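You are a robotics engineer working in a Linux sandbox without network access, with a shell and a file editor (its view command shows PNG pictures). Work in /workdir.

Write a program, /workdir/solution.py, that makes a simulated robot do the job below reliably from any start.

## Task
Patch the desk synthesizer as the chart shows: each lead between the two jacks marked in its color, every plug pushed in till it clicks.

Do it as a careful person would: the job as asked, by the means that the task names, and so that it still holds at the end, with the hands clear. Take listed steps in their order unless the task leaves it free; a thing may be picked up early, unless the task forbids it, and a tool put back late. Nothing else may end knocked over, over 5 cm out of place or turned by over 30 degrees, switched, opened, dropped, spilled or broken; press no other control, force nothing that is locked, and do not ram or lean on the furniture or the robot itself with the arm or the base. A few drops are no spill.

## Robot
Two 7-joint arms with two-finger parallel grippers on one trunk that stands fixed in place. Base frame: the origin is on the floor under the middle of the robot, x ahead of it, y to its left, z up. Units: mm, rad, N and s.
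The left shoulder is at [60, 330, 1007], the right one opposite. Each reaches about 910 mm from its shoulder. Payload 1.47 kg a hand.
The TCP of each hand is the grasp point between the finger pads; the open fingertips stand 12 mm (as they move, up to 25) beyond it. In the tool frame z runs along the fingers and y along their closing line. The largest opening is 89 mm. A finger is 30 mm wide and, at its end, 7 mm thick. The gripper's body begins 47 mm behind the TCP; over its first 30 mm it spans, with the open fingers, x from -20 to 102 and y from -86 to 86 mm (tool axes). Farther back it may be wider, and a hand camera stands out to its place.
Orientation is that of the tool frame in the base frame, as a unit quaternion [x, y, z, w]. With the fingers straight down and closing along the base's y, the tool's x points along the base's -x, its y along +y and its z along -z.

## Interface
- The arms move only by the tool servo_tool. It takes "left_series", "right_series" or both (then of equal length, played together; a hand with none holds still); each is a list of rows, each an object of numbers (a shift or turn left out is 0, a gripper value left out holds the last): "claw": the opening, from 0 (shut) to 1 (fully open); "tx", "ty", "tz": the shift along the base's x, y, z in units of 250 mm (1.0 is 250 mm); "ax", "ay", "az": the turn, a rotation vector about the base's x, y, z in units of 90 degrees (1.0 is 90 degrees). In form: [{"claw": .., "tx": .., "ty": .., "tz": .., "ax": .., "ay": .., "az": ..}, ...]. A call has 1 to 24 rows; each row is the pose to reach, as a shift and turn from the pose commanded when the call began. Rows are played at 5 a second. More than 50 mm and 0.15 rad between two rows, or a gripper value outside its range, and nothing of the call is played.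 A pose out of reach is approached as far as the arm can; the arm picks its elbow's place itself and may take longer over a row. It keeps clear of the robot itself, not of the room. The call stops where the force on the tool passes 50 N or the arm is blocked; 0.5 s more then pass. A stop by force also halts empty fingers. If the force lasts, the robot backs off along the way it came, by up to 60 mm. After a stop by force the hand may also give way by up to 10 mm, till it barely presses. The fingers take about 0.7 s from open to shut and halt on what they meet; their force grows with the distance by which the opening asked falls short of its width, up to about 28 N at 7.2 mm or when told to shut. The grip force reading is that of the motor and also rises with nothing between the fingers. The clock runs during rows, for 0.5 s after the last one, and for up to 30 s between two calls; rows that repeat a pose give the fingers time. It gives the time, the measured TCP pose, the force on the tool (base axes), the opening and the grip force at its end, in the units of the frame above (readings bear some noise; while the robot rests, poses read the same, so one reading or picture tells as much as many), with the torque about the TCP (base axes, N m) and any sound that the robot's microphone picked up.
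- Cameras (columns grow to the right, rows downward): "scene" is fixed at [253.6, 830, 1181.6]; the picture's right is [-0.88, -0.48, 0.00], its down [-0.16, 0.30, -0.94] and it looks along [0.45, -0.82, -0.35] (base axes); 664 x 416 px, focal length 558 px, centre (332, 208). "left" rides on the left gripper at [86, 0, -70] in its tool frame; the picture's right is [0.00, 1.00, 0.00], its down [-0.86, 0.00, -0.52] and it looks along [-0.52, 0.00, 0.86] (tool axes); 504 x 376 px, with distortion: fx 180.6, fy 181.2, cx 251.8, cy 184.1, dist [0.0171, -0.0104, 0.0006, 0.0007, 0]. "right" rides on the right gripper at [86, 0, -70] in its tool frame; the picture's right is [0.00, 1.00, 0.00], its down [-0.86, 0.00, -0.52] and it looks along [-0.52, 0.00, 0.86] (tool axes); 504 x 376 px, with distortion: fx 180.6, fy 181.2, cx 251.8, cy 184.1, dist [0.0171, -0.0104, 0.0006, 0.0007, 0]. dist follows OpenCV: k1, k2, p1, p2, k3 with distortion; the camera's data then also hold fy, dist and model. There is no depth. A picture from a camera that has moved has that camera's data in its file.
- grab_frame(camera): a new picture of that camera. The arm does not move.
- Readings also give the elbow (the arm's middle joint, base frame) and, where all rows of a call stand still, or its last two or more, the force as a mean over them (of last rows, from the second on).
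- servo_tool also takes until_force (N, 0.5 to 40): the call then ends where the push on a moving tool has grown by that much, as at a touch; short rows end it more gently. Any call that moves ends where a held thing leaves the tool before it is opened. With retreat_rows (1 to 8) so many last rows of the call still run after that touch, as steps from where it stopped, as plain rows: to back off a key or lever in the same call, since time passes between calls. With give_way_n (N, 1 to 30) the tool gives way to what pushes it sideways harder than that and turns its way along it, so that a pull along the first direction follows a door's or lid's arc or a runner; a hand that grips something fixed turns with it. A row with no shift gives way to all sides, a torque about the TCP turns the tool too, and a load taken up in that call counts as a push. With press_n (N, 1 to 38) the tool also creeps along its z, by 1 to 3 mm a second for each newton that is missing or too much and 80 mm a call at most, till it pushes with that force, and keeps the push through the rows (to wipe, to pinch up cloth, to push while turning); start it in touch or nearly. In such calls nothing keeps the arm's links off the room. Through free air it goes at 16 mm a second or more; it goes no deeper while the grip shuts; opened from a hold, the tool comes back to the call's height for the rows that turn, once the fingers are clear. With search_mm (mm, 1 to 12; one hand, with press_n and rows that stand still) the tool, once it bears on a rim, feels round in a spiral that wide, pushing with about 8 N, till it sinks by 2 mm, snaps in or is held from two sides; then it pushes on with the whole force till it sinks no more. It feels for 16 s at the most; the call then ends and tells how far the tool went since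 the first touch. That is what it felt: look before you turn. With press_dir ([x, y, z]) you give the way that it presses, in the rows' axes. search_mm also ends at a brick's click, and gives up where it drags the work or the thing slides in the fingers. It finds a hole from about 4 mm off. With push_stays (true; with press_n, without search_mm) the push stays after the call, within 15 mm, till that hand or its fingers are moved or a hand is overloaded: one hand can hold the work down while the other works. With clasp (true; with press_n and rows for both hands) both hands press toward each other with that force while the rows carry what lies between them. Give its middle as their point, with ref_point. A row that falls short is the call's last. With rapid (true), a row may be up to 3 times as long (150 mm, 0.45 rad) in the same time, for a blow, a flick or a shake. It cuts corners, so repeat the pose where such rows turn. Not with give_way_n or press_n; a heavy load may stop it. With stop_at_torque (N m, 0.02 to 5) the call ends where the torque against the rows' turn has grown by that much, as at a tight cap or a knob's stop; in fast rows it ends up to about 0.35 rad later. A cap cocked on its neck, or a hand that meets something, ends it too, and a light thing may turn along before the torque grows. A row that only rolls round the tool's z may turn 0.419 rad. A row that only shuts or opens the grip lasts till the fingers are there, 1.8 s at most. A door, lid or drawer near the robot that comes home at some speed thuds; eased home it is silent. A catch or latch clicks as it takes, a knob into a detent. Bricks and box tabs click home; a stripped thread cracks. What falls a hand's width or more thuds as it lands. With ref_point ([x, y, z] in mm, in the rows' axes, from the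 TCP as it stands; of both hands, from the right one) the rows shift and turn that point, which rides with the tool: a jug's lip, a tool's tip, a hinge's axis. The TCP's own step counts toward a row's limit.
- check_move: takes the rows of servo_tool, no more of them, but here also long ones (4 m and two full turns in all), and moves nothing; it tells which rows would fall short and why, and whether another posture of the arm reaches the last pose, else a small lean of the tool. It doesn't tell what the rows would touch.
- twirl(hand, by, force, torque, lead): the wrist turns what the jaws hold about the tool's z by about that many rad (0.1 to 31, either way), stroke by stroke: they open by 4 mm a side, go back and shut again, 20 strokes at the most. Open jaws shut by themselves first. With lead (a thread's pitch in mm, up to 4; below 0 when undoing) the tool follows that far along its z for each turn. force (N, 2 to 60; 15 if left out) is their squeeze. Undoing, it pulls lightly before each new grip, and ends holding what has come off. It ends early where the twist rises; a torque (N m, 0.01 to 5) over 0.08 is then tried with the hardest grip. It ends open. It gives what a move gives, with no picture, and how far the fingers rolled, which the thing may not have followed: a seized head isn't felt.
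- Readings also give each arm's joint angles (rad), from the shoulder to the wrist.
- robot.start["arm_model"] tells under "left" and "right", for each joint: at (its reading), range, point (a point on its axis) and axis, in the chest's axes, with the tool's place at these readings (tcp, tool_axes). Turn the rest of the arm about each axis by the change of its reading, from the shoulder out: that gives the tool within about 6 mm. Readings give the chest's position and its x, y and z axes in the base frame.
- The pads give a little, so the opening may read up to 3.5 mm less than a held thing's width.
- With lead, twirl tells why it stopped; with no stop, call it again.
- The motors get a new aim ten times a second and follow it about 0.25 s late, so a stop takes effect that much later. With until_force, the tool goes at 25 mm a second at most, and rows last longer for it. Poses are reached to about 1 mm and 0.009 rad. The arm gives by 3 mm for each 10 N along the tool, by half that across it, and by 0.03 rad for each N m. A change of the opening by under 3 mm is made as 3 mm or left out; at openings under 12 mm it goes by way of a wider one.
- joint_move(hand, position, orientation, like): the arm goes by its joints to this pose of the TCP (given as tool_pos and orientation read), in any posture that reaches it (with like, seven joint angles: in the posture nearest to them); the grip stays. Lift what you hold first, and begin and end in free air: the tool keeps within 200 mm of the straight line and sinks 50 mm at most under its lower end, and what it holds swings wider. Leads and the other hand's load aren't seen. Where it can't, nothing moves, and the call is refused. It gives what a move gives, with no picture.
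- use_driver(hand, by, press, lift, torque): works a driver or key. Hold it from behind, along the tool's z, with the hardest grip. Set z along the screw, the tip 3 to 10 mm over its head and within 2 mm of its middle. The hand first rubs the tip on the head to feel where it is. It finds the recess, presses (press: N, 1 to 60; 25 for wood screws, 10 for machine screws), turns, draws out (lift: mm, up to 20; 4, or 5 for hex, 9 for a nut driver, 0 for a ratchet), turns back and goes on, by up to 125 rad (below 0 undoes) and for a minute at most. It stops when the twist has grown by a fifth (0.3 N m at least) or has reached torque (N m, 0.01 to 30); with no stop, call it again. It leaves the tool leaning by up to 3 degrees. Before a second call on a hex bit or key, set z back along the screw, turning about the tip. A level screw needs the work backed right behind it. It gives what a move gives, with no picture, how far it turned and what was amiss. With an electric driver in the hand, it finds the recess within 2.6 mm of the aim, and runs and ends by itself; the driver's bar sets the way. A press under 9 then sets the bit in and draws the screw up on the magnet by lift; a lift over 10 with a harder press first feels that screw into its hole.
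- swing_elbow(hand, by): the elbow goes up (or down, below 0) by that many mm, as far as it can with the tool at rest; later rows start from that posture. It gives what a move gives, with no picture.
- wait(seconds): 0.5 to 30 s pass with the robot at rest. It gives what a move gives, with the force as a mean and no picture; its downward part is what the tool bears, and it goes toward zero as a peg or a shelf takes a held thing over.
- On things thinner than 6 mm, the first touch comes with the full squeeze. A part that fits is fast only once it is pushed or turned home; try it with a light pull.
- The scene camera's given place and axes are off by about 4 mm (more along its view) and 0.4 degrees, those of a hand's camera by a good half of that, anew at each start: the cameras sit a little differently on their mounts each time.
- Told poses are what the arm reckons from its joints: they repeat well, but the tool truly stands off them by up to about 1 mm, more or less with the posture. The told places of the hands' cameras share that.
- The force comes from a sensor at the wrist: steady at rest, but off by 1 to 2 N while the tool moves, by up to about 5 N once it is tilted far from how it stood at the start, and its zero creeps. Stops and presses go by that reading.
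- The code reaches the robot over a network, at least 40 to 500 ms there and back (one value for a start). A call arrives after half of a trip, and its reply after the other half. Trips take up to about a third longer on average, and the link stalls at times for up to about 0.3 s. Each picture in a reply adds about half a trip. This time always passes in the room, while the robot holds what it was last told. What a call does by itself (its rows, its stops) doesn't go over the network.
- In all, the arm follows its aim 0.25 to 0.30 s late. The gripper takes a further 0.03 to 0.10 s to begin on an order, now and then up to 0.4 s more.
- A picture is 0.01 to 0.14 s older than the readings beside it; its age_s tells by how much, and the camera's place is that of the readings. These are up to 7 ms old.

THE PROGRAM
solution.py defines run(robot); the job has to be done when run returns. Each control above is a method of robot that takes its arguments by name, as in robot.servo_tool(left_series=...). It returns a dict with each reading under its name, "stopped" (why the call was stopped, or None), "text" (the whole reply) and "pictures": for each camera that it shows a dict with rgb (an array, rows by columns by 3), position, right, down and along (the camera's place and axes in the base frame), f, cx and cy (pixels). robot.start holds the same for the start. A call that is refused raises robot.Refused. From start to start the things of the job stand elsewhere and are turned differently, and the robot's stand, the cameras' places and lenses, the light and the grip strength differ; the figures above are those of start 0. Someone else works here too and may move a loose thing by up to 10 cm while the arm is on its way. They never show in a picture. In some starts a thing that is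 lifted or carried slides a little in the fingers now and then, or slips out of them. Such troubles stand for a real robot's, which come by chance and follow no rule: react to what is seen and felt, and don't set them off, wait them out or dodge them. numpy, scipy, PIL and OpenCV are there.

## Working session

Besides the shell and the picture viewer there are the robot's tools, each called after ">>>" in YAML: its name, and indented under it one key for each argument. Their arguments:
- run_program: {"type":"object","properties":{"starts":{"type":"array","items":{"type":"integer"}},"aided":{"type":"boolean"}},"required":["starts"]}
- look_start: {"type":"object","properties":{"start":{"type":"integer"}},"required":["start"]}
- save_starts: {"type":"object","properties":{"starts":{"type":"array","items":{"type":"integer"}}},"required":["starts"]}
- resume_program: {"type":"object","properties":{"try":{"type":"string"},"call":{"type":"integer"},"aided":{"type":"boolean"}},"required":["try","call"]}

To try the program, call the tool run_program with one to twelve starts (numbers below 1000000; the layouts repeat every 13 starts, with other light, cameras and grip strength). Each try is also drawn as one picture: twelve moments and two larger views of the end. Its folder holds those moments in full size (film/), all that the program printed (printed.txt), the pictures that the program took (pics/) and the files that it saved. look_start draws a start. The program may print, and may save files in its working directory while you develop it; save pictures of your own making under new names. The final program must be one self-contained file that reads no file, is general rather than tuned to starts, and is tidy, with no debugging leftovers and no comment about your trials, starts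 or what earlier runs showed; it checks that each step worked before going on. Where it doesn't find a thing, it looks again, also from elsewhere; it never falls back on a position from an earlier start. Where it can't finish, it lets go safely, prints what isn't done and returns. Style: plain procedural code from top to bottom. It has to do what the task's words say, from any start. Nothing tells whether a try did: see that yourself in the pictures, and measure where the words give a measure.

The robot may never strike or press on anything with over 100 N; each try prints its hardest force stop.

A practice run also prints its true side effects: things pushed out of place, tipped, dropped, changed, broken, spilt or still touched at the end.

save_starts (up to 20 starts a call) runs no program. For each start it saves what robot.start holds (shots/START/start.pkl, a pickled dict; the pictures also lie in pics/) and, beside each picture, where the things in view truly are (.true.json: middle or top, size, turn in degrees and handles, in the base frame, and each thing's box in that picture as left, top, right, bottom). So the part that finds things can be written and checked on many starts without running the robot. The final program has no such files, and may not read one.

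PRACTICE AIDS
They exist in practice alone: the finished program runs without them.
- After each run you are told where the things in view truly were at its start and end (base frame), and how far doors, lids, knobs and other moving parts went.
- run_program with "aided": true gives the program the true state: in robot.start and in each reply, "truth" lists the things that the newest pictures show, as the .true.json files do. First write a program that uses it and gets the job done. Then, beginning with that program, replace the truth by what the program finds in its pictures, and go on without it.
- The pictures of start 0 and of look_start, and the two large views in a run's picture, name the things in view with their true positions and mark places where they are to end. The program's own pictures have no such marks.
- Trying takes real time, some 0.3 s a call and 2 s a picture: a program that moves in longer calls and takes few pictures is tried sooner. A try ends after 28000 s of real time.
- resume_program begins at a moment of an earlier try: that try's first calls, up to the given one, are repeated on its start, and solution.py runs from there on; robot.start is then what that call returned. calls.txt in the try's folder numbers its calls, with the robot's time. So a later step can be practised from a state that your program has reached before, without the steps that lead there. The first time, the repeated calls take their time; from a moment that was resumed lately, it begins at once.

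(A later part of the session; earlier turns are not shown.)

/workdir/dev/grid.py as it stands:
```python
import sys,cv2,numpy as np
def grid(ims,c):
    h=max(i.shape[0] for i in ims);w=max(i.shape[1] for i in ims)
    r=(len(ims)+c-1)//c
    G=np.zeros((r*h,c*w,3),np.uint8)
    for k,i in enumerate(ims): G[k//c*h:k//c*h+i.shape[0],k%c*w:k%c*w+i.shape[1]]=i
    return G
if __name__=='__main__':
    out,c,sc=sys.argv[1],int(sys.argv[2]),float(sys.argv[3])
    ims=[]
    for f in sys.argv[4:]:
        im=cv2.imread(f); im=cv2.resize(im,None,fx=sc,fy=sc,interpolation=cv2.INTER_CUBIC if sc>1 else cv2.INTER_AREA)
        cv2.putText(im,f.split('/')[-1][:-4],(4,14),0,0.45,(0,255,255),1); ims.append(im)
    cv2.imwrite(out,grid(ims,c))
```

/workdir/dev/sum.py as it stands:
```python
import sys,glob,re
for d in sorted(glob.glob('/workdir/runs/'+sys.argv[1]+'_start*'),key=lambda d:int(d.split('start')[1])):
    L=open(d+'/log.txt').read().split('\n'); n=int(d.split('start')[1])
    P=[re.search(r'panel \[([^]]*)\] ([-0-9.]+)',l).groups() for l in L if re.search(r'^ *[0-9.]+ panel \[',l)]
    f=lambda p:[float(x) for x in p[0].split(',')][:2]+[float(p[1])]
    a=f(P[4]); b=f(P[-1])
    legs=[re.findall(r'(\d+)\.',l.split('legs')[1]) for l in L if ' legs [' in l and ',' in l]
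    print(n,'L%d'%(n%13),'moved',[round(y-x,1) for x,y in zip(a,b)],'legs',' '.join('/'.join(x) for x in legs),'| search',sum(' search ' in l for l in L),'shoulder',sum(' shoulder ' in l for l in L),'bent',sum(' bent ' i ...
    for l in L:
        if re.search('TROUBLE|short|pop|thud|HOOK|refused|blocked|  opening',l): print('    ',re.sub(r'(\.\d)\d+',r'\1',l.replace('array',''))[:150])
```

>>> run_program:
  starts: [52,53,54,55,56,57,58,59,60,61,62,63]

```text
start 52: the program ran to its end; ended at 1003 s after 658 calls; force stops 0; side effects: none; picture: runs/038_start52/film.png
truly, at the start (base frame, mm): red patch lead middle [697.0, 275.0, 743.0]; red plug middle [804.0, 279.0, 746.0], turned -99.0 degrees; red plug middle [798.0, 239.0, 746.0], turned -99.0 degrees; blue patch lead middle [739.0, -392.0, 743.0]; blue plug middle [816.0, -314.0, 746.0], turned -70.0 degrees; blue plug middle [829.0, -352.0, 746.0], turned -70.0 degrees; green patch lead middle [617.0, 174.0, 743.0]; green plug middle [713.0, 221.0, 746.0], turned -75.0 degrees; green plug middle [723.0, 182.0, 746.0], turned -75.0 degrees; yellow patch lead middle [617.0, -297.0, 743.0]; yellow plug middle [723.0, -279.0, 746.0], turned -91.0 degrees; yellow plug middle [722.0, -319.0, 746.0], turned -91.0 degrees; orange patch lead middle [613.0, 339.0, 743.0]; orange plug middle [705.0, 393.0, 746.0], turned -70.0 degrees; orange plug middle [719.0, 356.0, 746.0], turned -70.0 degrees; purple patch lead middle [570.0, -378.0, 743.0]
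truly, at the end (base frame, mm): red patch lead middle [718.0, -3.0, 878.0]; red plug middle [686.0, 109.0, 808.0], turned -125.0 degrees; red plug middle [691.0, -116.0, 808.0], turned -120.0 degrees; blue patch lead middle [740.0, 29.0, 874.0]; blue plug middle [726.0, 85.0, 808.0], turned -58.0 degrees; blue plug middle [674.0, 43.0, 808.0], turned -62.0 degrees; green patch lead middle [739.0, -11.0, 862.0]; green plug middle [668.0, 9.0, 808.0], turned -124.0 degrees; green plug middle [702.0, -49.0, 808.0], turned -123.0 degrees; yellow patch lead middle [703.0, -155.0, 892.0]; yellow plug middle [644.0, -125.0, 808.0], turned -62.0 degrees; yellow plug middle [679.0, -183.0, 808.0], turned -61.0 degrees; orange patch lead middle [683.0, -99.0, 893.0]; orange plug middle [662.0, -24.0, 808.0], turned -125.0 degrees; orange plug middle [639.0, -158.0, 808.0], turned -111.0 degrees; purple patch lead middle [689.0, -102.0, 890.0]
All leads are patched as the chart shows.

start 53: the program ran to its end; ended at 1198 s after 687 calls; force stops 0; side effects: none; picture: runs/038_start53/film.png
truly, at the start (base frame, mm): red patch lead middle [587.0, 303.0, 745.0]; red plug middle [670.0, 361.0, 746.0], turned 132.0 degrees; red plug middle [687.0, 333.0, 747.0], turned 103.0 degrees; blue patch lead middle [626.0, -397.0, 743.0]; blue plug middle [719.0, -345.0, 746.0], turned -71.0 degrees; blue plug middle [732.0, -383.0, 746.0], turned -71.0 degrees; green patch lead middle [738.0, 272.0, 743.0]; green plug middle [829.0, 327.0, 746.0], turned -70.0 degrees; green plug middle [843.0, 289.0, 746.0], turned -70.0 degrees; yellow patch lead middle [694.0, -238.0, 743.0]; yellow plug middle [796.0, -208.0, 746.0], turned -85.0 degrees; yellow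 plug middle [800.0, -248.0, 746.0], turned -85.0 degrees; orange patch lead middle [630.0, 439.0, 743.0]; orange plug middle [714.0, 509.0, 746.0], turned -59.0 degrees; orange plug middle [729.0, 471.0, 746.0], turned -59.0 degrees; purple patch lead middle [607.0, -308.0, 743.0]
truly, at the end (base frame, mm): red patch lead middle [715.0, 100.0, 876.0]; red plug middle [652.0, 199.0, 808.0], turned -117.0 degrees; red plug middle [719.0, -15.0, 808.0], turned -75.0 degrees; blue patch lead middle [736.0, 150.0, 868.0]; blue plug middle [659.0, 132.0, 808.0], turned 123.0 degrees; blue plug middle [697.0, 187.0, 808.0], turned 125.0 degrees; green patch lead middle [737.0, 101.0, 860.0]; green plug middle [712.0, 52.0, 808.0], turned 85.0 degrees; green plug middle [663.0, 98.0, 809.0], turned 64.0 degrees; yellow patch lead middle [731.0, -59.0, 900.0]; yellow plug middle [678.0, -37.0, 808.0], turned -56.0 degrees; yellow plug middle [727.0, -83.0, 808.0], turned -59.0 degrees; orange patch lead middle [711.0, -1.0, 890.0]; orange plug middle [667.0, 64.0, 808.0], turned -118.0 degrees; orange plug middle [682.0, -71.0, 808.0], turned -112.0 degrees; purple patch lead middle [720.0, 10.0, 883.0]
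All leads are patched as the chart shows.

start 54: the program ran to its end; ended at 1110 s after 699 calls; force stops 0; side effects: none; picture: runs/038_start54/film.png
truly, at the start (base frame, mm): red patch lead middle [617.0, 180.0, 744.0]; red plug middle [705.0, 243.0, 746.0], turned -63.0 degrees; red plug middle [720.0, 201.0, 746.0], turned -67.0 degrees; blue patch lead middle [739.0, -426.0, 743.0]; blue plug middle [846.0, -426.0, 746.0], turned -101.0 degrees; blue plug middle [839.0, -466.0, 746.0], turned -101.0 degrees; green patch lead middle [659.0, 189.0, 744.0]; green plug middle [760.0, 149.0, 746.0], turned -121.0 degrees; green plug middle [736.0, 119.0, 746.0], turned -123.0 degrees; yellow patch lead middle [644.0, -345.0, 743.0]; yellow plug middle [754.0, -335.0, 746.0], turned -94.0 degrees; yellow plug middle [743.0, -375.0, 746.0], turned -95.0 degrees; orange patch lead middle [503.0, 379.0, 742.0]; orange plug middle [607.0, 355.0, 746.0], turned -114.0 degrees; orange plug middle [591.0, 318.0, 746.0], turned -114.0 degrees; purple patch lead middle [558.0, -411.0, 743.0]
truly, at the end (base frame, mm): red patch lead middle [689.0, -67.0, 877.0]; red plug middle [640.0, 42.0, 808.0], turned -126.0 degrees; red plug middle [677.0, -180.0, 808.0], turned -124.0 degrees; blue patch lead middle [709.0, -18.0, 879.0]; blue plug middle [638.0, -26.0, 808.0], turned 125.0 degrees; blue plug middle [683.0, 24.0, 808.0], turned 111.0 degrees; green patch lead middle [712.0, -72.0, 868.0]; green plug middle [679.0, -112.0, 808.0], turned 83.0 degrees; green plug middle [637.0, -60.0, 808.0], turned 50.0 degrees; yellow patch lead middle [692.0, -221.0, 896.0]; yellow plug middle [676.0, -248.0, 808.0], turned 111.0 degrees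; yellow plug middle [633.0, -196.0, 808.0], turned 111.0 degrees; orange patch lead middle [665.0, -166.0, 897.0]; orange plug middle [632.0, -230.0, 808.0], turned 62.0 degrees; orange plug middle [636.0, -94.0, 808.0], turned 58.0 degrees; purple patch lead middle [670.0, -167.0, 892.0]
green lead: it has to be laid out and taken again
All leads are patched as the chart shows.

start 55: the program ran to its end; ended at 1118 s after 782 calls; force stops 0; side effects: none; picture: runs/038_start55/film.png
truly, at the start (base frame, mm): red patch lead middle [693.0, 405.0, 744.0]; red plug middle [798.0, 412.0, 746.0], turned -97.0 degrees; red plug middle [797.0, 377.0, 746.0], turned -96.0 degrees; blue patch lead middle [713.0, -221.0, 743.0]; blue plug middle [820.0, -219.0, 746.0], turned -100.0 degrees; blue plug middle [813.0, -259.0, 746.0], turned -100.0 degrees; green patch lead middle [628.0, 276.0, 743.0]; green plug middle [719.0, 330.0, 746.0], turned -70.0 degrees; green plug middle [733.0, 293.0, 746.0], turned -70.0 degrees; yellow patch lead middle [601.0, -219.0, 743.0]; yellow plug middle [699.0, -177.0, 746.0], turned -79.0 degrees; yellow plug middle [707.0, -217.0, 746.0], turned -76.0 degrees; orange patch lead middle [598.0, 436.0, 743.0]; orange plug middle [687.0, 506.0, 746.0], turned -63.0 degrees; orange plug middle [695.0, 461.0, 747.0], turned -55.0 degrees; purple patch lead middle [614.0, -315.0, 743.0]
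truly, at the end (base frame, mm): red patch lead middle [678.0, 98.0, 880.0]; red plug middle [638.0, 209.0, 808.0], turned -116.0 degrees; red plug middle [667.0, -15.0, 808.0], turned -117.0 degrees; blue patch lead middle [706.0, 143.0, 872.0]; blue plug middle [634.0, 141.0, 808.0], turned 124.0 degrees; blue plug middle [681.0, 189.0, 808.0], turned 119.0 degrees; green patch lead middle [702.0, 104.0, 856.0]; green plug middle [672.0, 53.0, 808.0], turned 79.0 degrees; green plug middle [631.0, 107.0, 808.0], turned 54.0 degrees; yellow patch lead middle [656.0, -63.0, 896.0]; yellow plug middle [623.0, -29.0, 808.0], turned -108.0 degrees; yellow plug middle [663.0, -83.0, 809.0], turned -61.0 degrees; orange patch lead middle [655.0, -1.0, 895.0]; orange plug middle [629.0, 73.0, 808.0], turned -125.0 degrees; orange plug middle [621.0, -63.0, 808.0], turned -118.0 degrees; purple patch lead middle [668.0, 15.0, 894.0]
yellow lead: the fingers missed the cable
yellow lead: it has to be laid out and taken again
All leads are patched as the chart shows.

start 56: the program ran to its end; ended at 879 s after 647 calls; force stops 0; side effects: none; picture: runs/038_start56/film.png
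truly, at the start (base frame, mm): red patch lead middle [736.0, 255.0, 743.0]; red plug middle [839.0, 268.0, 746.0], turned -97.0 degrees; red plug middle [840.0, 227.0, 746.0], turned -93.0 degrees; blue patch lead middle [730.0, -423.0, 743.0]; blue plug middle [824.0, -370.0, 746.0], turned -96.0 degrees; blue plug middle [820.0, -410.0, 746.0], turned -96.0 degrees; green patch lead middle [651.0, 256.0, 744.0]; green plug middle [758.0, 241.0, 746.0], turned -104.0 degrees; green plug middle [747.0, 221.0, 746.0], turned -98.0 degrees; yellow patch lead middle [625.0, -318.0, 743.0]; yellow plug middle [724.0, -277.0, 746.0], turned -79.0 degrees; yellow plug middle [732.0, -317.0, 746.0], turned -79.0 degrees; orange patch lead middle [746.0, 333.0, 743.0]; orange plug middle [838.0, 387.0, 746.0], turned -71.0 degrees; orange plug middle [852.0, 349.0, 746.0], turned -71.0 degrees; purple patch lead middle [628.0, -383.0, 743.0]
truly, at the end (base frame, mm): red patch lead middle [682.0, -2.0, 882.0]; red plug middle [635.0, 106.0, 808.0], turned -118.0 degrees; red plug middle [678.0, -115.0, 808.0], turned -137.0 degrees; blue patch lead middle [708.0, 41.0, 871.0]; blue plug middle [679.0, 89.0, 808.0], turned 21.0 degrees; blue plug middle [635.0, 38.0, 808.0], turned -33.0 degrees; green patch lead middle [704.0, -1.0, 869.0]; green plug middle [635.0, 4.0, 808.0], turned -126.0 degrees; green plug middle [678.0, -47.0, 808.0], turned -122.0 degrees; yellow patch lead middle [684.0, -168.0, 898.0]; yellow plug middle [678.0, -183.0, 808.0], turned 128.0 degrees; yellow plug middle [634.0, -132.0, 809.0], turned 118.0 degrees; orange patch lead middle [668.0, -103.0, 896.0]; orange plug middle [634.0, -166.0, 808.0], turned 94.0 degrees; orange plug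 middle [634.0, -30.0, 808.0], turned 44.0 degrees; purple patch lead middle [675.0, -95.0, 892.0]
All leads are patched as the chart shows.

start 57: the program ran to its end; ended at 1171 s after 691 calls; force stops 0; side effects: none; picture: runs/038_start57/film.png
truly, at the start (base frame, mm): red patch lead middle [584.0, 282.0, 746.0]; red plug middle [682.0, 273.0, 746.0], turned 93.0 degrees; red plug middle [671.0, 224.0, 746.0], turned 53.0 degrees; blue patch lead middle [719.0, -439.0, 743.0]; blue plug middle [819.0, -477.0, 746.0], turned -121.0 degrees; blue plug middle [798.0, -511.0, 746.0], turned -121.0 degrees; green patch lead middle [656.0, 216.0, 743.0]; green plug middle [760.0, 188.0, 746.0], turned -116.0 degrees; green plug middle [740.0, 153.0, 746.0], turned -114.0 degrees; yellow patch lead middle [564.0, -351.0, 743.0]; yellow plug middle [667.0, -322.0, 746.0], turned -85.0 degrees; yellow plug middle [670.0, -362.0, 746.0], turned -85.0 degrees; orange patch lead middle [590.0, 264.0, 746.0]; orange plug middle [663.0, 339.0, 746.0], turned -58.0 degrees; orange plug middle [695.0, 301.0, 746.0], turned -63.0 degrees; purple patch lead middle [666.0, -378.0, 744.0]
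truly, at the end (base frame, mm): red patch lead middle [733.0, -52.0, 878.0]; red plug middle [709.0, 60.0, 808.0], turned -118.0 degrees; red plug middle [718.0, -165.0, 808.0], turned -106.0 degrees; blue patch lead middle [771.0, -8.0, 876.0]; blue plug middle [698.0, -7.0, 809.0], turned 118.0 degrees; blue plug middle [750.0, 37.0, 808.0], turned 110.0 degrees; green patch lead middle [765.0, -58.0, 849.0]; green plug middle [693.0, -40.0, 808.0], turned -127.0 degrees; green plug middle [728.0, -97.0, 808.0], turned -133.0 degrees; yellow patch lead middle [722.0, -205.0, 899.0]; yellow plug middle [672.0, -174.0, 808.0], turned -66.0 degrees; yellow plug middle [707.0, -232.0, 808.0], turned -76.0 degrees; orange patch lead middle [711.0, -151.0, 895.0]; orange plug middle [667.0, -208.0, 808.0], turned 90.0 degrees; orange plug middle [688.0, -74.0, 808.0], turned 46.0 degrees; purple patch lead middle [709.0, -127.0, 874.0]
orange lead: the fingers missed the cable
All leads are patched as the chart shows.

start 58: the program ran to its end; ended at 935 s after 666 calls; force stops 0; side effects: none; picture: runs/038_start58/film.png
truly, at the start (base frame, mm): red patch lead middle [686.0, 297.0, 743.0]; red plug middle [783.0, 345.0, 746.0], turned -74.0 degrees; red plug middle [792.0, 305.0, 746.0], turned -74.0 degrees; blue patch lead middle [697.0, -376.0, 743.0]; blue plug middle [801.0, -404.0, 746.0], turned -119.0 degrees; blue plug middle [782.0, -439.0, 746.0], turned -119.0 degrees; green patch lead middle [646.0, 203.0, 751.0]; green plug middle [743.0, 243.0, 746.0], turned 114.0 degrees; green plug middle [746.0, 219.0, 746.0], turned 96.0 degrees; yellow patch lead middle [711.0, -255.0, 743.0]; yellow plug middle [818.0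, -250.0, 746.0], turned -98.0 degrees; yellow plug middle [812.0, -290.0, 746.0], turned -98.0 degrees; orange patch lead middle [624.0, 441.0, 743.0]; orange plug middle [727.0, 410.0, 746.0], turned -118.0 degrees; orange plug middle [708.0, 375.0, 746.0], turned -118.0 degrees; purple patch lead middle [571.0, -285.0, 743.0]
truly, at the end (base frame, mm): red patch lead middle [712.0, 47.0, 881.0]; red plug middle [685.0, 159.0, 808.0], turned -127.0 degrees; red plug middle [685.0, -66.0, 808.0], turned -121.0 degrees; blue patch lead middle [747.0, 92.0, 873.0]; blue plug middle [672.0, 93.0, 809.0], turned 118.0 degrees; blue plug middle [725.0, 134.0, 808.0], turned 114.0 degrees; green patch lead middle [729.0, 28.0, 869.0]; green plug middle [665.0, 59.0, 808.0], turned -126.0 degrees; green plug middle [699.0, 1.0, 809.0], turned -117.0 degrees; yellow patch lead middle [697.0, -101.0, 895.0]; yellow plug middle [672.0, -133.0, 808.0], turned 114.0 degrees; yellow plug middle [639.0, -74.0, 809.0], turned 116.0 degrees; orange patch lead middle [675.0, -49.0, 895.0]; orange plug middle [659.0, 26.0, 808.0], turned -127.0 degrees; orange plug middle [633.0, -107.0, 808.0], turned -121.0 degrees; purple patch lead middle [682.0, -54.0, 889.0]
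All leads are patched as the chart shows.

start 59: the program ran to its end; ended at 1157 s after 664 calls; force stops 0; side effects: none; picture: runs/038_start59/film.png
truly, at the start (base frame, mm): red patch lead middle [744.0, 294.0, 744.0]; red plug middle [826.0, 363.0, 746.0], turned -61.0 degrees; red plug middle [844.0, 328.0, 746.0], turned -62.0 degrees; blue patch lead middle [588.0, -467.0, 743.0]; blue plug middle [687.0, -428.0, 746.0], turned -79.0 degrees; blue plug middle [695.0, -467.0, 746.0], turned -79.0 degrees; green patch lead middle [744.0, 264.0, 745.0]; green plug middle [849.0, 247.0, 746.0], turned -109.0 degrees; green plug middle [835.0, 208.0, 746.0], turned -112.0 degrees; yellow patch lead middle [619.0, -238.0, 743.0]; yellow plug middle [726.0, -234.0, 746.0], turned -98.0 degrees; yellow plug middle [720.0, -273.0, 746.0], turned -98.0 degrees; orange patch lead middle [639.0, 320.0, 743.0]; orange plug middle [709.0, 401.0, 746.0], turned -52.0 degrees; orange plug middle [734.0, 370.0, 746.0], turned -52.0 degrees; purple patch lead middle [661.0, -328.0, 743.0]
truly, at the end (base frame, mm): red patch lead middle [690.0, 46.0, 871.0]; red plug middle [637.0, 156.0, 808.0], turned -124.0 degrees; red plug middle [689.0, -63.0, 809.0], turned -74.0 degrees; blue patch lead middle [710.0, 99.0, 875.0]; blue plug middle [682.0, 140.0, 808.0], turned -75.0 degrees; blue plug middle [639.0, 88.0, 808.0], turned -64.0 degrees; green patch lead middle [716.0, 47.0, 871.0]; green plug middle [686.0, 4.0, 808.0], turned 85.0 degrees; green plug middle [641.0, 54.0, 808.0], turned 67.0 degrees; yellow patch lead middle [699.0, -112.0, 899.0]; yellow plug middle [691.0, -131.0, 808.0], turned 127.0 degrees; yellow plug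 middle [645.0, -82.0, 808.0], turned 101.0 degrees; orange patch lead middle [678.0, -49.0, 893.0]; orange plug middle [642.0, 20.0, 808.0], turned -126.0 degrees; orange plug middle [647.0, -116.0, 808.0], turned -122.0 degrees; purple patch lead middle [688.0, -37.0, 889.0]
All leads are patched as the chart shows.

start 60: the program ran to its end; ended at 1726 s after 1072 calls; force stops 0; side effects: none; picture: runs/038_start60/film.png
truly, at the start (base frame, mm): red patch lead middle [768.0, 152.0, 743.0]; red plug middle [827.0, 146.0, 746.0], turned -56.0 degrees; red plug middle [849.0, 112.0, 746.0], turned -56.0 degrees; blue patch lead middle [737.0, -472.0, 744.0]; blue plug middle [840.0, -512.0, 746.0], turned -123.0 degrees; blue plug middle [804.0, -553.0, 746.0], turned -125.0 degrees; green patch lead middle [630.0, 118.0, 743.0]; green plug middle [721.0, 174.0, 746.0], turned -69.0 degrees; green plug middle [735.0, 137.0, 746.0], turned -69.0 degrees; yellow patch lead middle [644.0, -336.0, 743.0]; yellow plug middle [746.0, -369.0, 746.0], turned -97.0 degrees; orange patch lead middle [756.0, 347.0, 743.0]; orange plug middle [855.0, 306.0, 746.0], turned -124.0 degrees; orange plug middle [833.0, 272.0, 746.0], turned -124.0 degrees; purple patch lead middle [706.0, -440.0, 743.0]; purple plug middle [811.0, -421.0, 746.0], turned -91.0 degrees
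truly, at the end (base frame, mm): red patch lead middle [666.0, -49.0, 881.0]; red plug middle [642.0, 57.0, 808.0], turned -124.0 degrees; red plug middle [654.0, -168.0, 808.0], turned -117.0 degrees; blue patch lead middle [705.0, -8.0, 878.0]; blue plug middle [632.0, -10.0, 808.0], turned 98.0 degrees; blue plug middle [683.0, 34.0, 808.0], turned 115.0 degrees; green patch lead middle [675.0, -70.0, 872.0]; green plug middle [627.0, -44.0, 808.0], turned -109.0 degrees; green plug middle [664.0, -100.0, 808.0], turned -81.0 degrees; yellow patch lead middle [649.0, -224.0, 892.0]; yellow plug middle [608.0, -178.0, 808.0], turned -104.0 degrees; yellow plug middle [645.0, -235.0, 808.0], turned -68.0 degrees; orange patch lead middle [648.0, -149.0, 894.0]; orange plug middle [623.0, -77.0, 808.0], turned -125.0 degrees; orange plug middle [604.0, -212.0, 808.0], turned -123.0 degrees; purple patch lead middle [652.0, -152.0, 890.0]
truly, parts that move: envelope knob turns from 0 (shut) to 270 (open) degrees: 0 at the start, 0 to 0 on the way, 0 at the end; wobble knob turns from 0 (shut) to 270 (open) degrees: 0 at the start, 0 to 0 on the way, 0 at the end; oscillator knob turns from 0 (shut) to 270 (open) degrees: 0 at the start, 0 to 0 on the way, 0 at the end; amplifier knob turns from 0 (shut) to 270 (open) degrees: 0 at the start, 0 to 0 on the way, 0 at the end; filter knob turns from 0 (shut) to 270 (open) degrees: 0 at the start, 0 to 0 on the way, 0 at the end
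green lead: it has to be laid out and taken again
red lead: it has to be laid out and taken again
red lead: it has to be laid out and taken again
yellow lead: the pin did not find its hole
yellow lead: the pin did not find its hole
yellow lead: the pin did not find its hole
yellow lead: the lead is not to be seen on the table
All leads are patched as the chart shows.

start 61: the program ran to its end; ended at 1458 s after 968 calls; force stops 0; side effects: none; picture: runs/038_start61/film.png
truly, at the start (base frame, mm): red patch lead middle [534.0, 291.0, 743.0]; red plug middle [640.0, 287.0, 746.0], turned -103.0 degrees; red plug middle [631.0, 248.0, 746.0], turned -103.0 degrees; blue patch lead middle [734.0, -427.0, 743.0]; blue plug middle [818.0, -359.0, 746.0], turned -65.0 degrees; blue plug middle [835.0, -396.0, 746.0], turned -65.0 degrees; green patch lead middle [586.0, 145.0, 743.0]; green plug middle [677.0, 199.0, 746.0], turned -70.0 degrees; green plug middle [691.0, 162.0, 746.0], turned -70.0 degrees; yellow patch lead middle [644.0, -301.0, 743.0]; yellow plug middle [749.0, -322.0, 746.0], turned -91.0 degrees; orange patch lead middle [757.0, 229.0, 743.0]; orange plug middle [860.0, 256.0, 746.0], turned -85.0 degrees; orange plug middle [864.0, 216.0, 746.0], turned -85.0 degrees; purple patch lead middle [585.0, -377.0, 743.0]; purple plug middle [692.0, -374.0, 746.0], turned -100.0 degrees
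truly, at the end (base frame, mm): red patch lead middle [700.0, -15.0, 879.0]; red plug middle [649.0, 92.0, 808.0], turned -125.0 degrees; red plug middle [692.0, -129.0, 808.0], turned -112.0 degrees; blue patch lead middle [721.0, 33.0, 877.0]; blue plug middle [648.0, 24.0, 808.0], turned 122.0 degrees; blue plug middle [692.0, 75.0, 808.0], turned 116.0 degrees; green patch lead middle [721.0, -23.0, 863.0]; green plug middle [648.0, -10.0, 808.0], turned -127.0 degrees; green plug middle [692.0, -61.0, 808.0], turned -105.0 degrees; yellow patch lead middle [690.0, -191.0, 891.0]; yellow plug middle [692.0, -197.0, 808.0], turned 122.0 degrees; yellow plug middle [648.0, -146.0, 808.0], turned 115.0 degrees; orange patch lead middle [676.0, -114.0, 900.0]; orange plug middle [648.0, -180.0, 808.0], turned 81.0 degrees; orange plug middle [648.0, -44.0, 808.0], turned 53.0 degrees; purple patch lead middle [691.0, -103.0, 891.0]
yellow lead: a hand could not get to its place
yellow lead: a hand could not get to its place
yellow lead: a hand could not get to its place
yellow lead: a hand could not get to its place
yellow lead: a hand could not get to its place
yellow lead: a hand could not get to its place
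yellow lead: a hand could not get to its place
All leads are patched as the chart shows.

start 62: the program ran to its end; ended at 1136 s after 761 calls; force stops 0; side effects: sy yellow lead is still touched; picture: runs/038_start62/film.png
truly, at the start (base frame, mm): red patch lead middle [718.0, 298.0, 743.0]; red plug middle [813.0, 285.0, 746.0], turned -90.0 degrees; red plug middle [813.0, 245.0, 746.0], turned -90.0 degrees; blue patch lead middle [759.0, -418.0, 743.0]; blue plug middle [863.0, -396.0, 746.0], turned -89.0 degrees; blue plug middle [864.0, -436.0, 746.0], turned -89.0 degrees; green patch lead middle [604.0, 224.0, 743.0]; green plug middle [695.0, 280.0, 746.0], turned -69.0 degrees; green plug middle [709.0, 243.0, 746.0], turned -69.0 degrees; yellow patch lead middle [514.0, -237.0, 743.0]; yellow plug middle [621.0, -228.0, 746.0], turned -96.0 degrees; yellow plug middle [616.0, -268.0, 746.0], turned -96.0 degrees; orange patch lead middle [631.0, 425.0, 743.0]; orange plug middle [732.0, 460.0, 746.0], turned -82.0 degrees; orange plug middle [738.0, 420.0, 746.0], turned -82.0 degrees; purple patch lead middle [610.0, -336.0, 743.0]
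truly, at the end (base frame, mm): red patch lead middle [675.0, 54.0, 870.0]; red plug middle [618.0, 159.0, 808.0], turned -125.0 degrees; red plug middle [656.0, -63.0, 808.0], turned -134.0 degrees; blue patch lead middle [689.0, 97.0, 878.0]; blue plug middle [616.0, 91.0, 809.0], turned 119.0 degrees; blue plug middle [661.0, 141.0, 808.0], turned 114.0 degrees; green patch lead middle [679.0, 68.0, 861.0]; green plug middle [658.0, 5.0, 808.0], turned 73.0 degrees; green plug middle [615.0, 57.0, 809.0], turned 59.0 degrees; yellow patch lead middle [639.0, -21.0, 1163.0]; yellow plug middle [634.0, -29.0, 1016.0], turned 134.0 degrees; yellow plug middle [616.0, 16.0, 1124.0], turned 106.0 degrees; orange patch lead middle [631.0, 427.0, 743.0]; orange plug middle [732.0, 460.0, 746.0], turned -82.0 degrees; orange plug middle [738.0, 421.0, 746.0], turned -88.0 degrees; purple patch lead middle [610.0, -339.0, 743.0]
truly, parts that move: filter knob turns from 0 (shut) to 270 (open) degrees: 0 at the start, 0 to 0 on the way, 0 at the end; amplifier knob turns from 0 (shut) to 270 (open) degrees: 0 at the start, 0 to 0 on the way, 0 at the end; envelope knob turns from 0 (shut) to 270 (open) degrees: 0 at the start, 0 to 0 on the way, 0 at the end; wobble knob turns from 0 (shut) to 270 (open) degrees: 0 at the start, 0 to 0 on the way, 0 at the end; oscillator knob turns from 0 (shut) to 270 (open) degrees: 0 at the start, 0 to 0 on the way, 0 at the end
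yellow lead: no hanging plug is to be seen
yellow lead: no hanging plug is to be seen
yellow lead: no hanging plug is to be seen
yellow lead: no hanging plug is to be seen
yellow lead: no hanging plug is to be seen
yellow lead: no hanging plug is to be seen
yellow lead: the fingers missed the cable
yellow lead: the fingers missed the cable
yellow lead: no hanging plug is to be seen
yellow lead: no hanging plug is to be seen
Stopped: no hanging plug is to be seen.
Not done: orange lead (0 of 2 plugs in), yellow lead (0 of 2 plugs in), purple lead (0 of 2 plugs in)

start 63: the program ran to its end; ended at 899 s after 646 calls; force stops 0; side effects: none; picture: runs/038_start63/film.png
truly, at the start (base frame, mm): red patch lead middle [705.0, 251.0, 743.0]; red plug middle [811.0, 263.0, 746.0], turned -95.0 degrees; red plug middle [808.0, 223.0, 746.0], turned -95.0 degrees; blue patch lead middle [767.0, -477.0, 747.0]; blue plug middle [873.0, -489.0, 746.0], turned -109.0 degrees; blue plug middle [860.0, -527.0, 746.0], turned -109.0 degrees; green patch lead middle [650.0, 121.0, 743.0]; green plug middle [744.0, 171.0, 746.0], turned -73.0 degrees; green plug middle [755.0, 132.0, 746.0], turned -73.0 degrees; yellow patch lead middle [707.0, -413.0, 743.0]; yellow plug middle [811.0, -385.0, 746.0], turned -62.0 degrees; orange patch lead middle [506.0, 299.0, 742.0]; orange plug middle [609.0, 328.0, 746.0], turned -85.0 degrees; orange plug middle [613.0, 288.0, 746.0], turned -85.0 degrees; purple patch lead middle [633.0, -496.0, 743.0]; purple plug middle [722.0, -436.0, 746.0], turned -66.0 degrees
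truly, at the end (base frame, mm): red patch lead middle [661.0, -57.0, 878.0]; red plug middle [604.0, 45.0, 808.0], turned -121.0 degrees; red plug middle [660.0, -173.0, 808.0], turned -113.0 degrees; blue patch lead middle [674.0, -11.0, 879.0]; blue plug middle [649.0, 31.0, 809.0], turned -65.0 degrees; blue plug middle [608.0, -22.0, 808.0], turned -63.0 degrees; green patch lead middle [683.0, -61.0, 874.0]; green plug middle [657.0, -105.0, 808.0], turned 69.0 degrees; green plug middle [610.0, -56.0, 808.0], turned 61.0 degrees; yellow patch lead middle [673.0, -207.0, 898.0]; yellow plug middle [617.0, -192.0, 808.0], turned -60.0 degrees; yellow plug middle [664.0, -241.0, 808.0], turned -68.0 degrees; orange patch lead middle [646.0, -158.0, 897.0]; orange plug middle [612.0, -90.0, 809.0], turned -129.0 degrees; orange plug middle [620.0, -226.0, 809.0], turned -78.0 degrees; purple patch lead middle [655.0, -156.0, 892.0]
truly, parts that move: wobble knob turns from 0 (shut) to 270 (open) degrees: 0 at the start, 0 to 0 on the way, 0 at the end; oscillator knob turns from 0 (shut) to 270 (open) degrees: 0 at the start, 0 to 0 on the way, 0 at the end
All leads are patched as the chart shows.
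```

```bash
cd /workdir; cp -r src src_v4; python dev/sum.py 038; cat dev/pick.py
```

```text
52 L0 moved [0.0, 0.3, -0.0] legs 197/82 195/91 195/86 211/84 205/88 200/90 | search 4 shoulder 0 bent 14
       77.1 refused left [569.6, 350.3, 1000.3] [-0.4, 0.3, -0.0, 2.3, -1.2, -1.2, 0.3]
      560.7 refused left [569.6, 350.2, 999.9] [0.0, -0.2, -0.0, 2.4, 0.0, 0.3, -0.0]
53 L1 moved [-0.1, 0.3, 0.0] legs 209/87 194/92 186/94 205/89 204/85 205/81 | search 2 shoulder 1 bent 14
54 L2 moved [-0.0, 0.1, 0.0] legs 200/89 200/93 199/89 200/91 202/88 205/82 | search 1 shoulder 0 bent 16
       79.0 refused left [570.4, 350.6, 999.9] [-0.5, 0.3, 0.0, 2.3, -1.2, -1.2, 0.3]
      111.3 TROUBLE green it has to be laid out and taken again 3.2 88.8
     1081.9 refused left [570.1, 349.6, 999.7] [0.2, -0.2, -0.3, 2.4, -0.1, 0.3, 0.0]
55 L3 moved [0.3, 0.2, 0.0] legs 223/70 212/78 196/81 199/75 198/96 198/93 | search 2 shoulder 1 bent 15
      540.0 TROUBLE yellow the fingers missed the cable 30.4 16.1
      579.4 TROUBLE yellow it has to be laid out and taken again 30.4 2.9
56 L4 moved [0.1, 0.0, 0.0] legs 201/83 178/108 207/88 205/84 203/92 204/97 | search 1 shoulder 0 bent 15
57 L5 moved [0.1, 0.0, 0.0] legs 205/78 195/92 173/76 200/92 201/73 201/91 | search 1 shoulder 0 bent 15
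      956.6 TROUBLE orange the fingers missed the cable 16.0 30.4
58 L6 moved [0.2, 0.1, -0.1] legs 187/89 198/87 189/92 214/75 209/83 202/87 | search 4 shoulder 0 bent 14
59 L7 moved [0.1, -0.2, -0.0] legs 190/88 196/96 214/51 206/88 199/88 203/91 | search 1 shoulder 0 bent 15
60 L8 moved [0.2, 0.5, -0.0] legs 205/71 209/82 166/86 203/71 210/82 202/93 | search 14 shoulder 0 bent 23
      112.8 TROUBLE green it has to be laid out and taken again 3.2 88.8
      487.0 TROUBLE red it has to be laid out and taken again 2.4 70.0
      578.6 TROUBLE red it has to be laid out and taken again 3.2 69.6
      903.7 TROUBLE yellow the pin did not find its hole 12.0 3.2
     1042.3 TROUBLE yellow the pin did not find its hole 12.0 3.2
     1166.5 TROUBLE yellow the pin did not find its hole 12.4 2.8
     1256.7 TROUBLE yellow the lead is not to be seen on the table 88.8 88.4
61 L9 moved [0.2, -0.0, -0.1] legs 193/93 203/92 194/93 192/89 200/92 206/93 | search 0 shoulder 0 bent 17
      562.6 short [(([  6.1,  -0.6, -34.3]), ([ 0.0, -0.0  ,  0.0])), (([  0.2,   0.2, -42.1]), ([-0.0 ,  0.0, -0.0]))] [[1.0, 1.4, -0.1, 0.4, 1.7, -0.6, -
      563.8 short [(([  4.5,  -2.3, -17.2]), ([ 0.0, -0.0,  0.0])), (([-0.1, -0.7, -6.8]), ([-0.0,  0.0, -0.0]))] [[0.9, 1.4, -0.0, 0.5, 1.5, -0.6, -1.2], 
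      563.8 TROUBLE yellow a hand could not get to its place 12.4 2.8
      616.7 short [(([ 7.6, -1.8, -2.1]), ([0.0, 0.0, 0.0])), (([ 0.2, -0.5,  0.4]), ([-0.0,  0.0,  0.0]))] [[0.9, 1.3, 0.0, 0.6, 1.5, -0.6, -1.2], [-0.0, 
      619.8 short [(([  3.1,  -2.7 , -30.8]), ([ 0.0, -0.0,  0.0])), (([  0.1,   0.9, -41.8]), ([-0.0,  0.0, -0.0]))] [[0.9, 1.4, -0.0, 0.5, 1.5, -0.6, -1.
      621.1 short [(([  3.1,  -3.1 , -17.0]), ([0.0, 0.0, 0.0])), (([ 0.2, -0.2, -6.5]), ([-0.0,  0.0,  0.0]))] [[0.9, 1.4, -0.0, 0.5, 1.5, -0.6, -1.2], [-
      621.1 TROUBLE yellow a hand could not get to its place 12.4 2.8
      672.6 short [(([ 9.3, -0.9 , -3.3]), ([-0.0,  0.0,  0.0])), (([ 6.1 ,  0.2, -2.1]), ([ 8.1e-06, -6.2e-03, -5.7e-04]))] [[0.9, 1.4, -0.0, 0.5, 1.6, -0
      673.5 short [(([ 8.1, -1.2 , -3.0]), ([-0.0 ,  0.0,  0.0])), (([ 3.0 , -0.5, -1.3]), ([-0.0, -0.0, -0.0]))] [[0.9, 1.3, -0.0, 0.5, 1.6, -0.6, -1.3], 
      673.5 TROUBLE yellow a hand could not get to its place 12.8 2.8
      787.3 short [(([  4.9,  -2.2, -34.3]), ([-0.0, -0.0,  0.0])), (([  0.8,   0.5, -42.0]), ([-0.0,  0.0, -0.0]))] [[0.9, 1.4, -0.0, 0.5, 1.6, -0.6, -1.3
      788.6 short [(([  4.7,  -2.7, -16.6]), ([0.0, 0.0, 0.0])), (([ 0.1, -0.6, -6.8]), ([-0.0,  0.0, -0.0]))] [[0.9, 1.4, -0.0, 0.6, 1.5, -0.6, -1.2], [-2
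      788.6 TROUBLE yellow a hand could not get to its place 12.0 3.2
      842.5 short [(([  6.1,  -1.8, -36.8]), ([0.0, 0.0, 0.0])), (([  0.0,   0.8, -42.1]), ([-0.0,  0.0, -0.0]))] [[0.9, 1.4, -0.0, 0.5, 1.5, -0.6, -1.3], 
      844.4 short [(([  4.4,  -3.2, -31.1]), ([0.0, 0.0, 0.0])), (([  0.3,  -0.2, -21.2]), ([-0.0,  0.0, -0.0]))] [[0.9, 1.4, -0.0, 0.5, 1.5, -0.6, -1.3], 
      844.4 TROUBLE yellow a hand could not get to its place 12.0 3.2
      897.1 short [(([ 9.8, -1.7, -5.1]), ([ 0.0, -0.0,  0.0])), (([ 6.1 ,  0.1, -2.4]), ([ 0.0, -0.0,  0.0]))] [[0.9, 1.4, -0.0, 0.4, 1.6, -0.6, -1.4], [-
      898.1 short [(([ 8.5, -2.1, -3.7]), ([ 0.0, -0.0,  0.0])), (([ 3.2 ,  0.4, -1.5]), ([ 0.0, -0.0,  0.0]))] [[0.9, 1.4, -0.0, 0.4, 1.6, -0.6, -1.4], [-
      898.1 TROUBLE yellow a hand could not get to its place 11.6 3.2
     1012.2 short [(([ -0.2,  -2.1, -37.8]), ([ 0.0, -0.0, -0.0])), (([  0.5,   0.4, -58.0]), ([-0.0,  0.0, -0.0]))] [[1.0, 1.4, -0.2, 0.5, 1.5, -0.6, -1.0
     1013.7 short [(([  1.2,  -2.0, -13.2]), ([ 0.0, -0.0,  0.0])), (([-0.7, -0.3, -5.2]), ([ 0.0,  0.0, -0.0]))] [[1.0, 1.5, -0.2, 0.5, 1.5, -0.6, -1.0], 
     1013.7 TROUBLE yellow a hand could not get to its place 11.6 3.2
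62 L10 moved [-0.0, 0.1, -0.1] legs 227/63 197/93 196/86 | search 2 shoulder 0 bent 19
      567.7 TROUBLE yellow no hanging plug is to be seen 69.7 2.9
      623.2 TROUBLE yellow no hanging plug is to be seen 70.0 2.9
      678.8 TROUBLE yellow no hanging plug is to be seen 70.0 2.9
      791.8 TROUBLE yellow no hanging plug is to be seen 69.7 3.6
      847.5 TROUBLE yellow no hanging plug is to be seen 70.0 3.6
      903.0 TROUBLE yellow no hanging plug is to be seen 70.4 3.6
      983.8 TROUBLE yellow the fingers missed the cable 88.7 16.7
     1015.1 TROUBLE yellow the fingers missed the cable 88.7 16.4
     1079.2 TROUBLE yellow no hanging plug is to be seen 70.0 2.9
     1134.8 TROUBLE yellow no hanging plug is to be seen 70.0 2.9
     1134.8 TROUBLE fatal no hanging plug is to be seen
63 L11 moved [-0.0, 0.1, 0.0] legs 190/92 195/78 191/92 203/87 209/83 209/77 | search 1 shoulder 0 bent 15
      874.1 refused left [569.1, 350.2, 1000.4] [0.3, -0.2, -0.4, 2.4, -0.1, 0.3, 0.0]
# usage: pick.py cols scale run:start:n[,n..] ...   -> v/a.png
import sys,glob,pickle,cv2
sys.path.insert(0,'/workdir/dev')
from grid import grid
c=int(sys.argv[1]); sc=float(sys.argv[2]); ims=[]
for a in sys.argv[3:]:
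    r,s,ns=a.split(':'); d=f'/workdir/runs/{int(r):03d}_start{s}'
    for t in ns.split(','):
        if t.isdigit(): fs=glob.glob(f'{d}/{int(t):03d}_*.pkl')
        elif '-' in t: x,y=map(int,t.split('-')); fs=[f for n in range(x,y+1) for f in glob.glob(f'{d}/{n:03d}_*.pkl')]
        else: fs=sorted(glob.glob(f'{d}/*{t}*.pkl'))
        for f in fs:
            im=pickle.load(open(f,'rb'))['rgb'][:345,:,::-1].copy(); im=cv2.resize(im,None,fx=sc,fy=sc,interpolation=cv2.INTER_CUBIC if sc>1 else cv2.INTER_AREA)
            cv2.putText(im,s+':'+f.split('/')[-1][:-4],(4,14),0,0.5,(0,255,255),1); ims.append(im)
cv2.imwrite('/workdir/v/a.png',grid(ims,c))
```

```bash
cd /workdir && awk '$1>500 && $1<700' runs/038_start62/log.txt | cut -c1-260 | head -70
```

```text
 504.5 bent right [0.073, 0.03, -0.103, 2.332, 0.106, 0.171, -0.127] [121.0, -331.0, 1298.2]
 504.5 posture right [0.073, 0.03, -0.103, 2.332, 0.106, 0.171, -0.127] [121.0, -331.0, 1298.2]
 505.7 look 80 right table
 505.7 lying yellow [([614.0, -266.0, 745.4], 0.98), ([624.0, -228.0, 745.4], 0.96)]
 505.7 hold right yellow 0.31 121.63 106.91 4.0 1 False [496.0, -254.0, 741.41] [1.0, -0.09, 0.0]
 509.9 look 81 right near_yellow
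 511.4 look 82 right near_yellow
 512.6 look 83 right near_yellow
 512.6 near0 129 0.93
 512.6 near [7.55, -0.45, 3.0] [0.98, -0.17, 0.0] 0.92746603
 517.0    ! servo_tool stopped in row 2 (right hand): the force on the tool changed by as much as was asked; the  None
 517.0 touch [1.16, 0.67, 0.8] [0.4, 0.1, 0.7]
 518.1 picked 3.2
 519.7 raised 3.2 [0.0, 0.0, -0.2]
 527.8 look 84 right up_yellow
 527.8 lifted 2.9 [0.8, -0.1, -0.4] [0.103, -0.084, -0.093, 1.529, 0.316, 1.159, -1.532]
 532.0 bent left [0.009, 0.393, -0.447, 2.538, -1.035, -1.412, 0.297] [216.1, 351.1, 1259.1]
 532.0 posture left [0.009, 0.393, -0.447, 2.538, -1.035, -1.412, 0.297] [216.1, 351.1, 1259.1]
 540.1 look 85 left far_yellow
 542.5 look 86 left far_yellow
 542.5 hanging yellow
 547.3 look 87 left far_yellow
 549.7 look 88 left far_yellow
 549.7 hanging yellow
 555.3 look 89 left far_yellow
 557.8 look 90 left far_yellow
 557.8 hanging yellow
 562.5 look 91 left far_yellow
 564.9 look 92 left far_yellow
 564.9 hanging yellow
 567.7 TROUBLE yellow no hanging plug is to be seen 69.7 2.9
 567.7 look 93 left trouble
 567.7 look 94 right trouble
 575.4 bent left [-0.625, 0.356, 0.195, 2.559, -1.098, -1.225, 0.18] [187.8, 410.0, 1264.0]
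 575.4 posture left [-0.625, 0.356, 0.195, 2.559, -1.098, -1.225, 0.18] [187.8, 410.0, 1264.0]
 579.3 look 95 left panel
 579.3 design [655.0, 10.0, 796.7, 0.0] 1.84
 582.4 look 96 left front
 584.2 look 97 left front
 586.0 look 98 left front
 588.4 posture left [-0.525, 0.353, 0.094, 2.555, -1.093, -1.253, 0.199] [192.0, 400.9, 1263.8]
 588.4 panel [665.69, 6.11, 796.67] -1.42 [-0.0, -0.07, -0.49] [-0.01, 0.0, -0.0] [0.0, 0.0, 0.0] [0.0, 0.0, 0.0] [16] 0.09
 588.4 panel [665.76, 6.55, 796.67] -1.35 [-0.0, -0.06, -0.39] [-0.01, -0.0, 0.0] [0.0, 0.0, 0.0] [0.0, 0.0, 0.0] [17] 0.09
 588.4 panel [665.96, 5.94, 796.67] -1.39 [-0.0, -0.06, -0.41] [-0.01, -0.01, 0.01] [0.0, 0.0, 0.0] [0.0, 0.0, 0.0] [18] 0.09
 588.4 panel [665.81, 6.18, 796.64] -1.42 [-0.0, -0.08, -0.44] [-0.01, -0.01, -0.03] [0.0, 0.0, 0.0] [0.0, 0.0, 0.0] [16, 17, 18] 0.2
 588.4 found panel 51
 596.1 look 99 left far_yellow
 598.5 look 100 left far_yellow
 598.5 hanging yellow
 603.1 look 101 left far_yellow
 605.5 look 102 left far_yellow
 605.5 hanging yellow
 611.0 look 103 left far_yellow
 613.4 look 104 left far_yellow
 613.4 hanging yellow
 618.0 look 105 left far_yellow
 620.4 look 106 left far_yellow
 620.4 hanging yellow
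 623.2 TROUBLE yellow no hanging plug is to be seen 70.0 2.9
 623.2 look 107 left trouble
 623.2 look 108 right trouble
 631.0 bent left [-0.572, 0.354, 0.147, 2.564, -1.082, -1.243, 0.176] [190.0, 405.1, 1264.1]
 631.0 posture left [-0.572, 0.354, 0.147, 2.564, -1.082, -1.243, 0.176] [190.0, 405.1, 1264.1]
 634.9 look 109 left panel
 634.9 design [655.0, 10.0, 796.7, 0.0] 1.86
 637.9 look 110 left front
 639.7 look 111 left front
 641.5 look 112 left front
 644.1 posture left [-0.483, 0.349, 0.056, 2.559, -1.079, -1.262, 0.197] [194.0, 397.1, 1264.0]
 644.1 panel [665.6, 6.11, 796.67] -1.4 [-0.0, -0.06, -0.44] [-0.01, -0.0, 0.0] [0.0, 0.0, 0.0] [0.0, 0.0, 0.0] [15] 0.08
```

```bash
cd /workdir && python dev/pick.py 3 1 38:62:80,83,84,85,86,87,88,93,94
```

```text
(no output)
```

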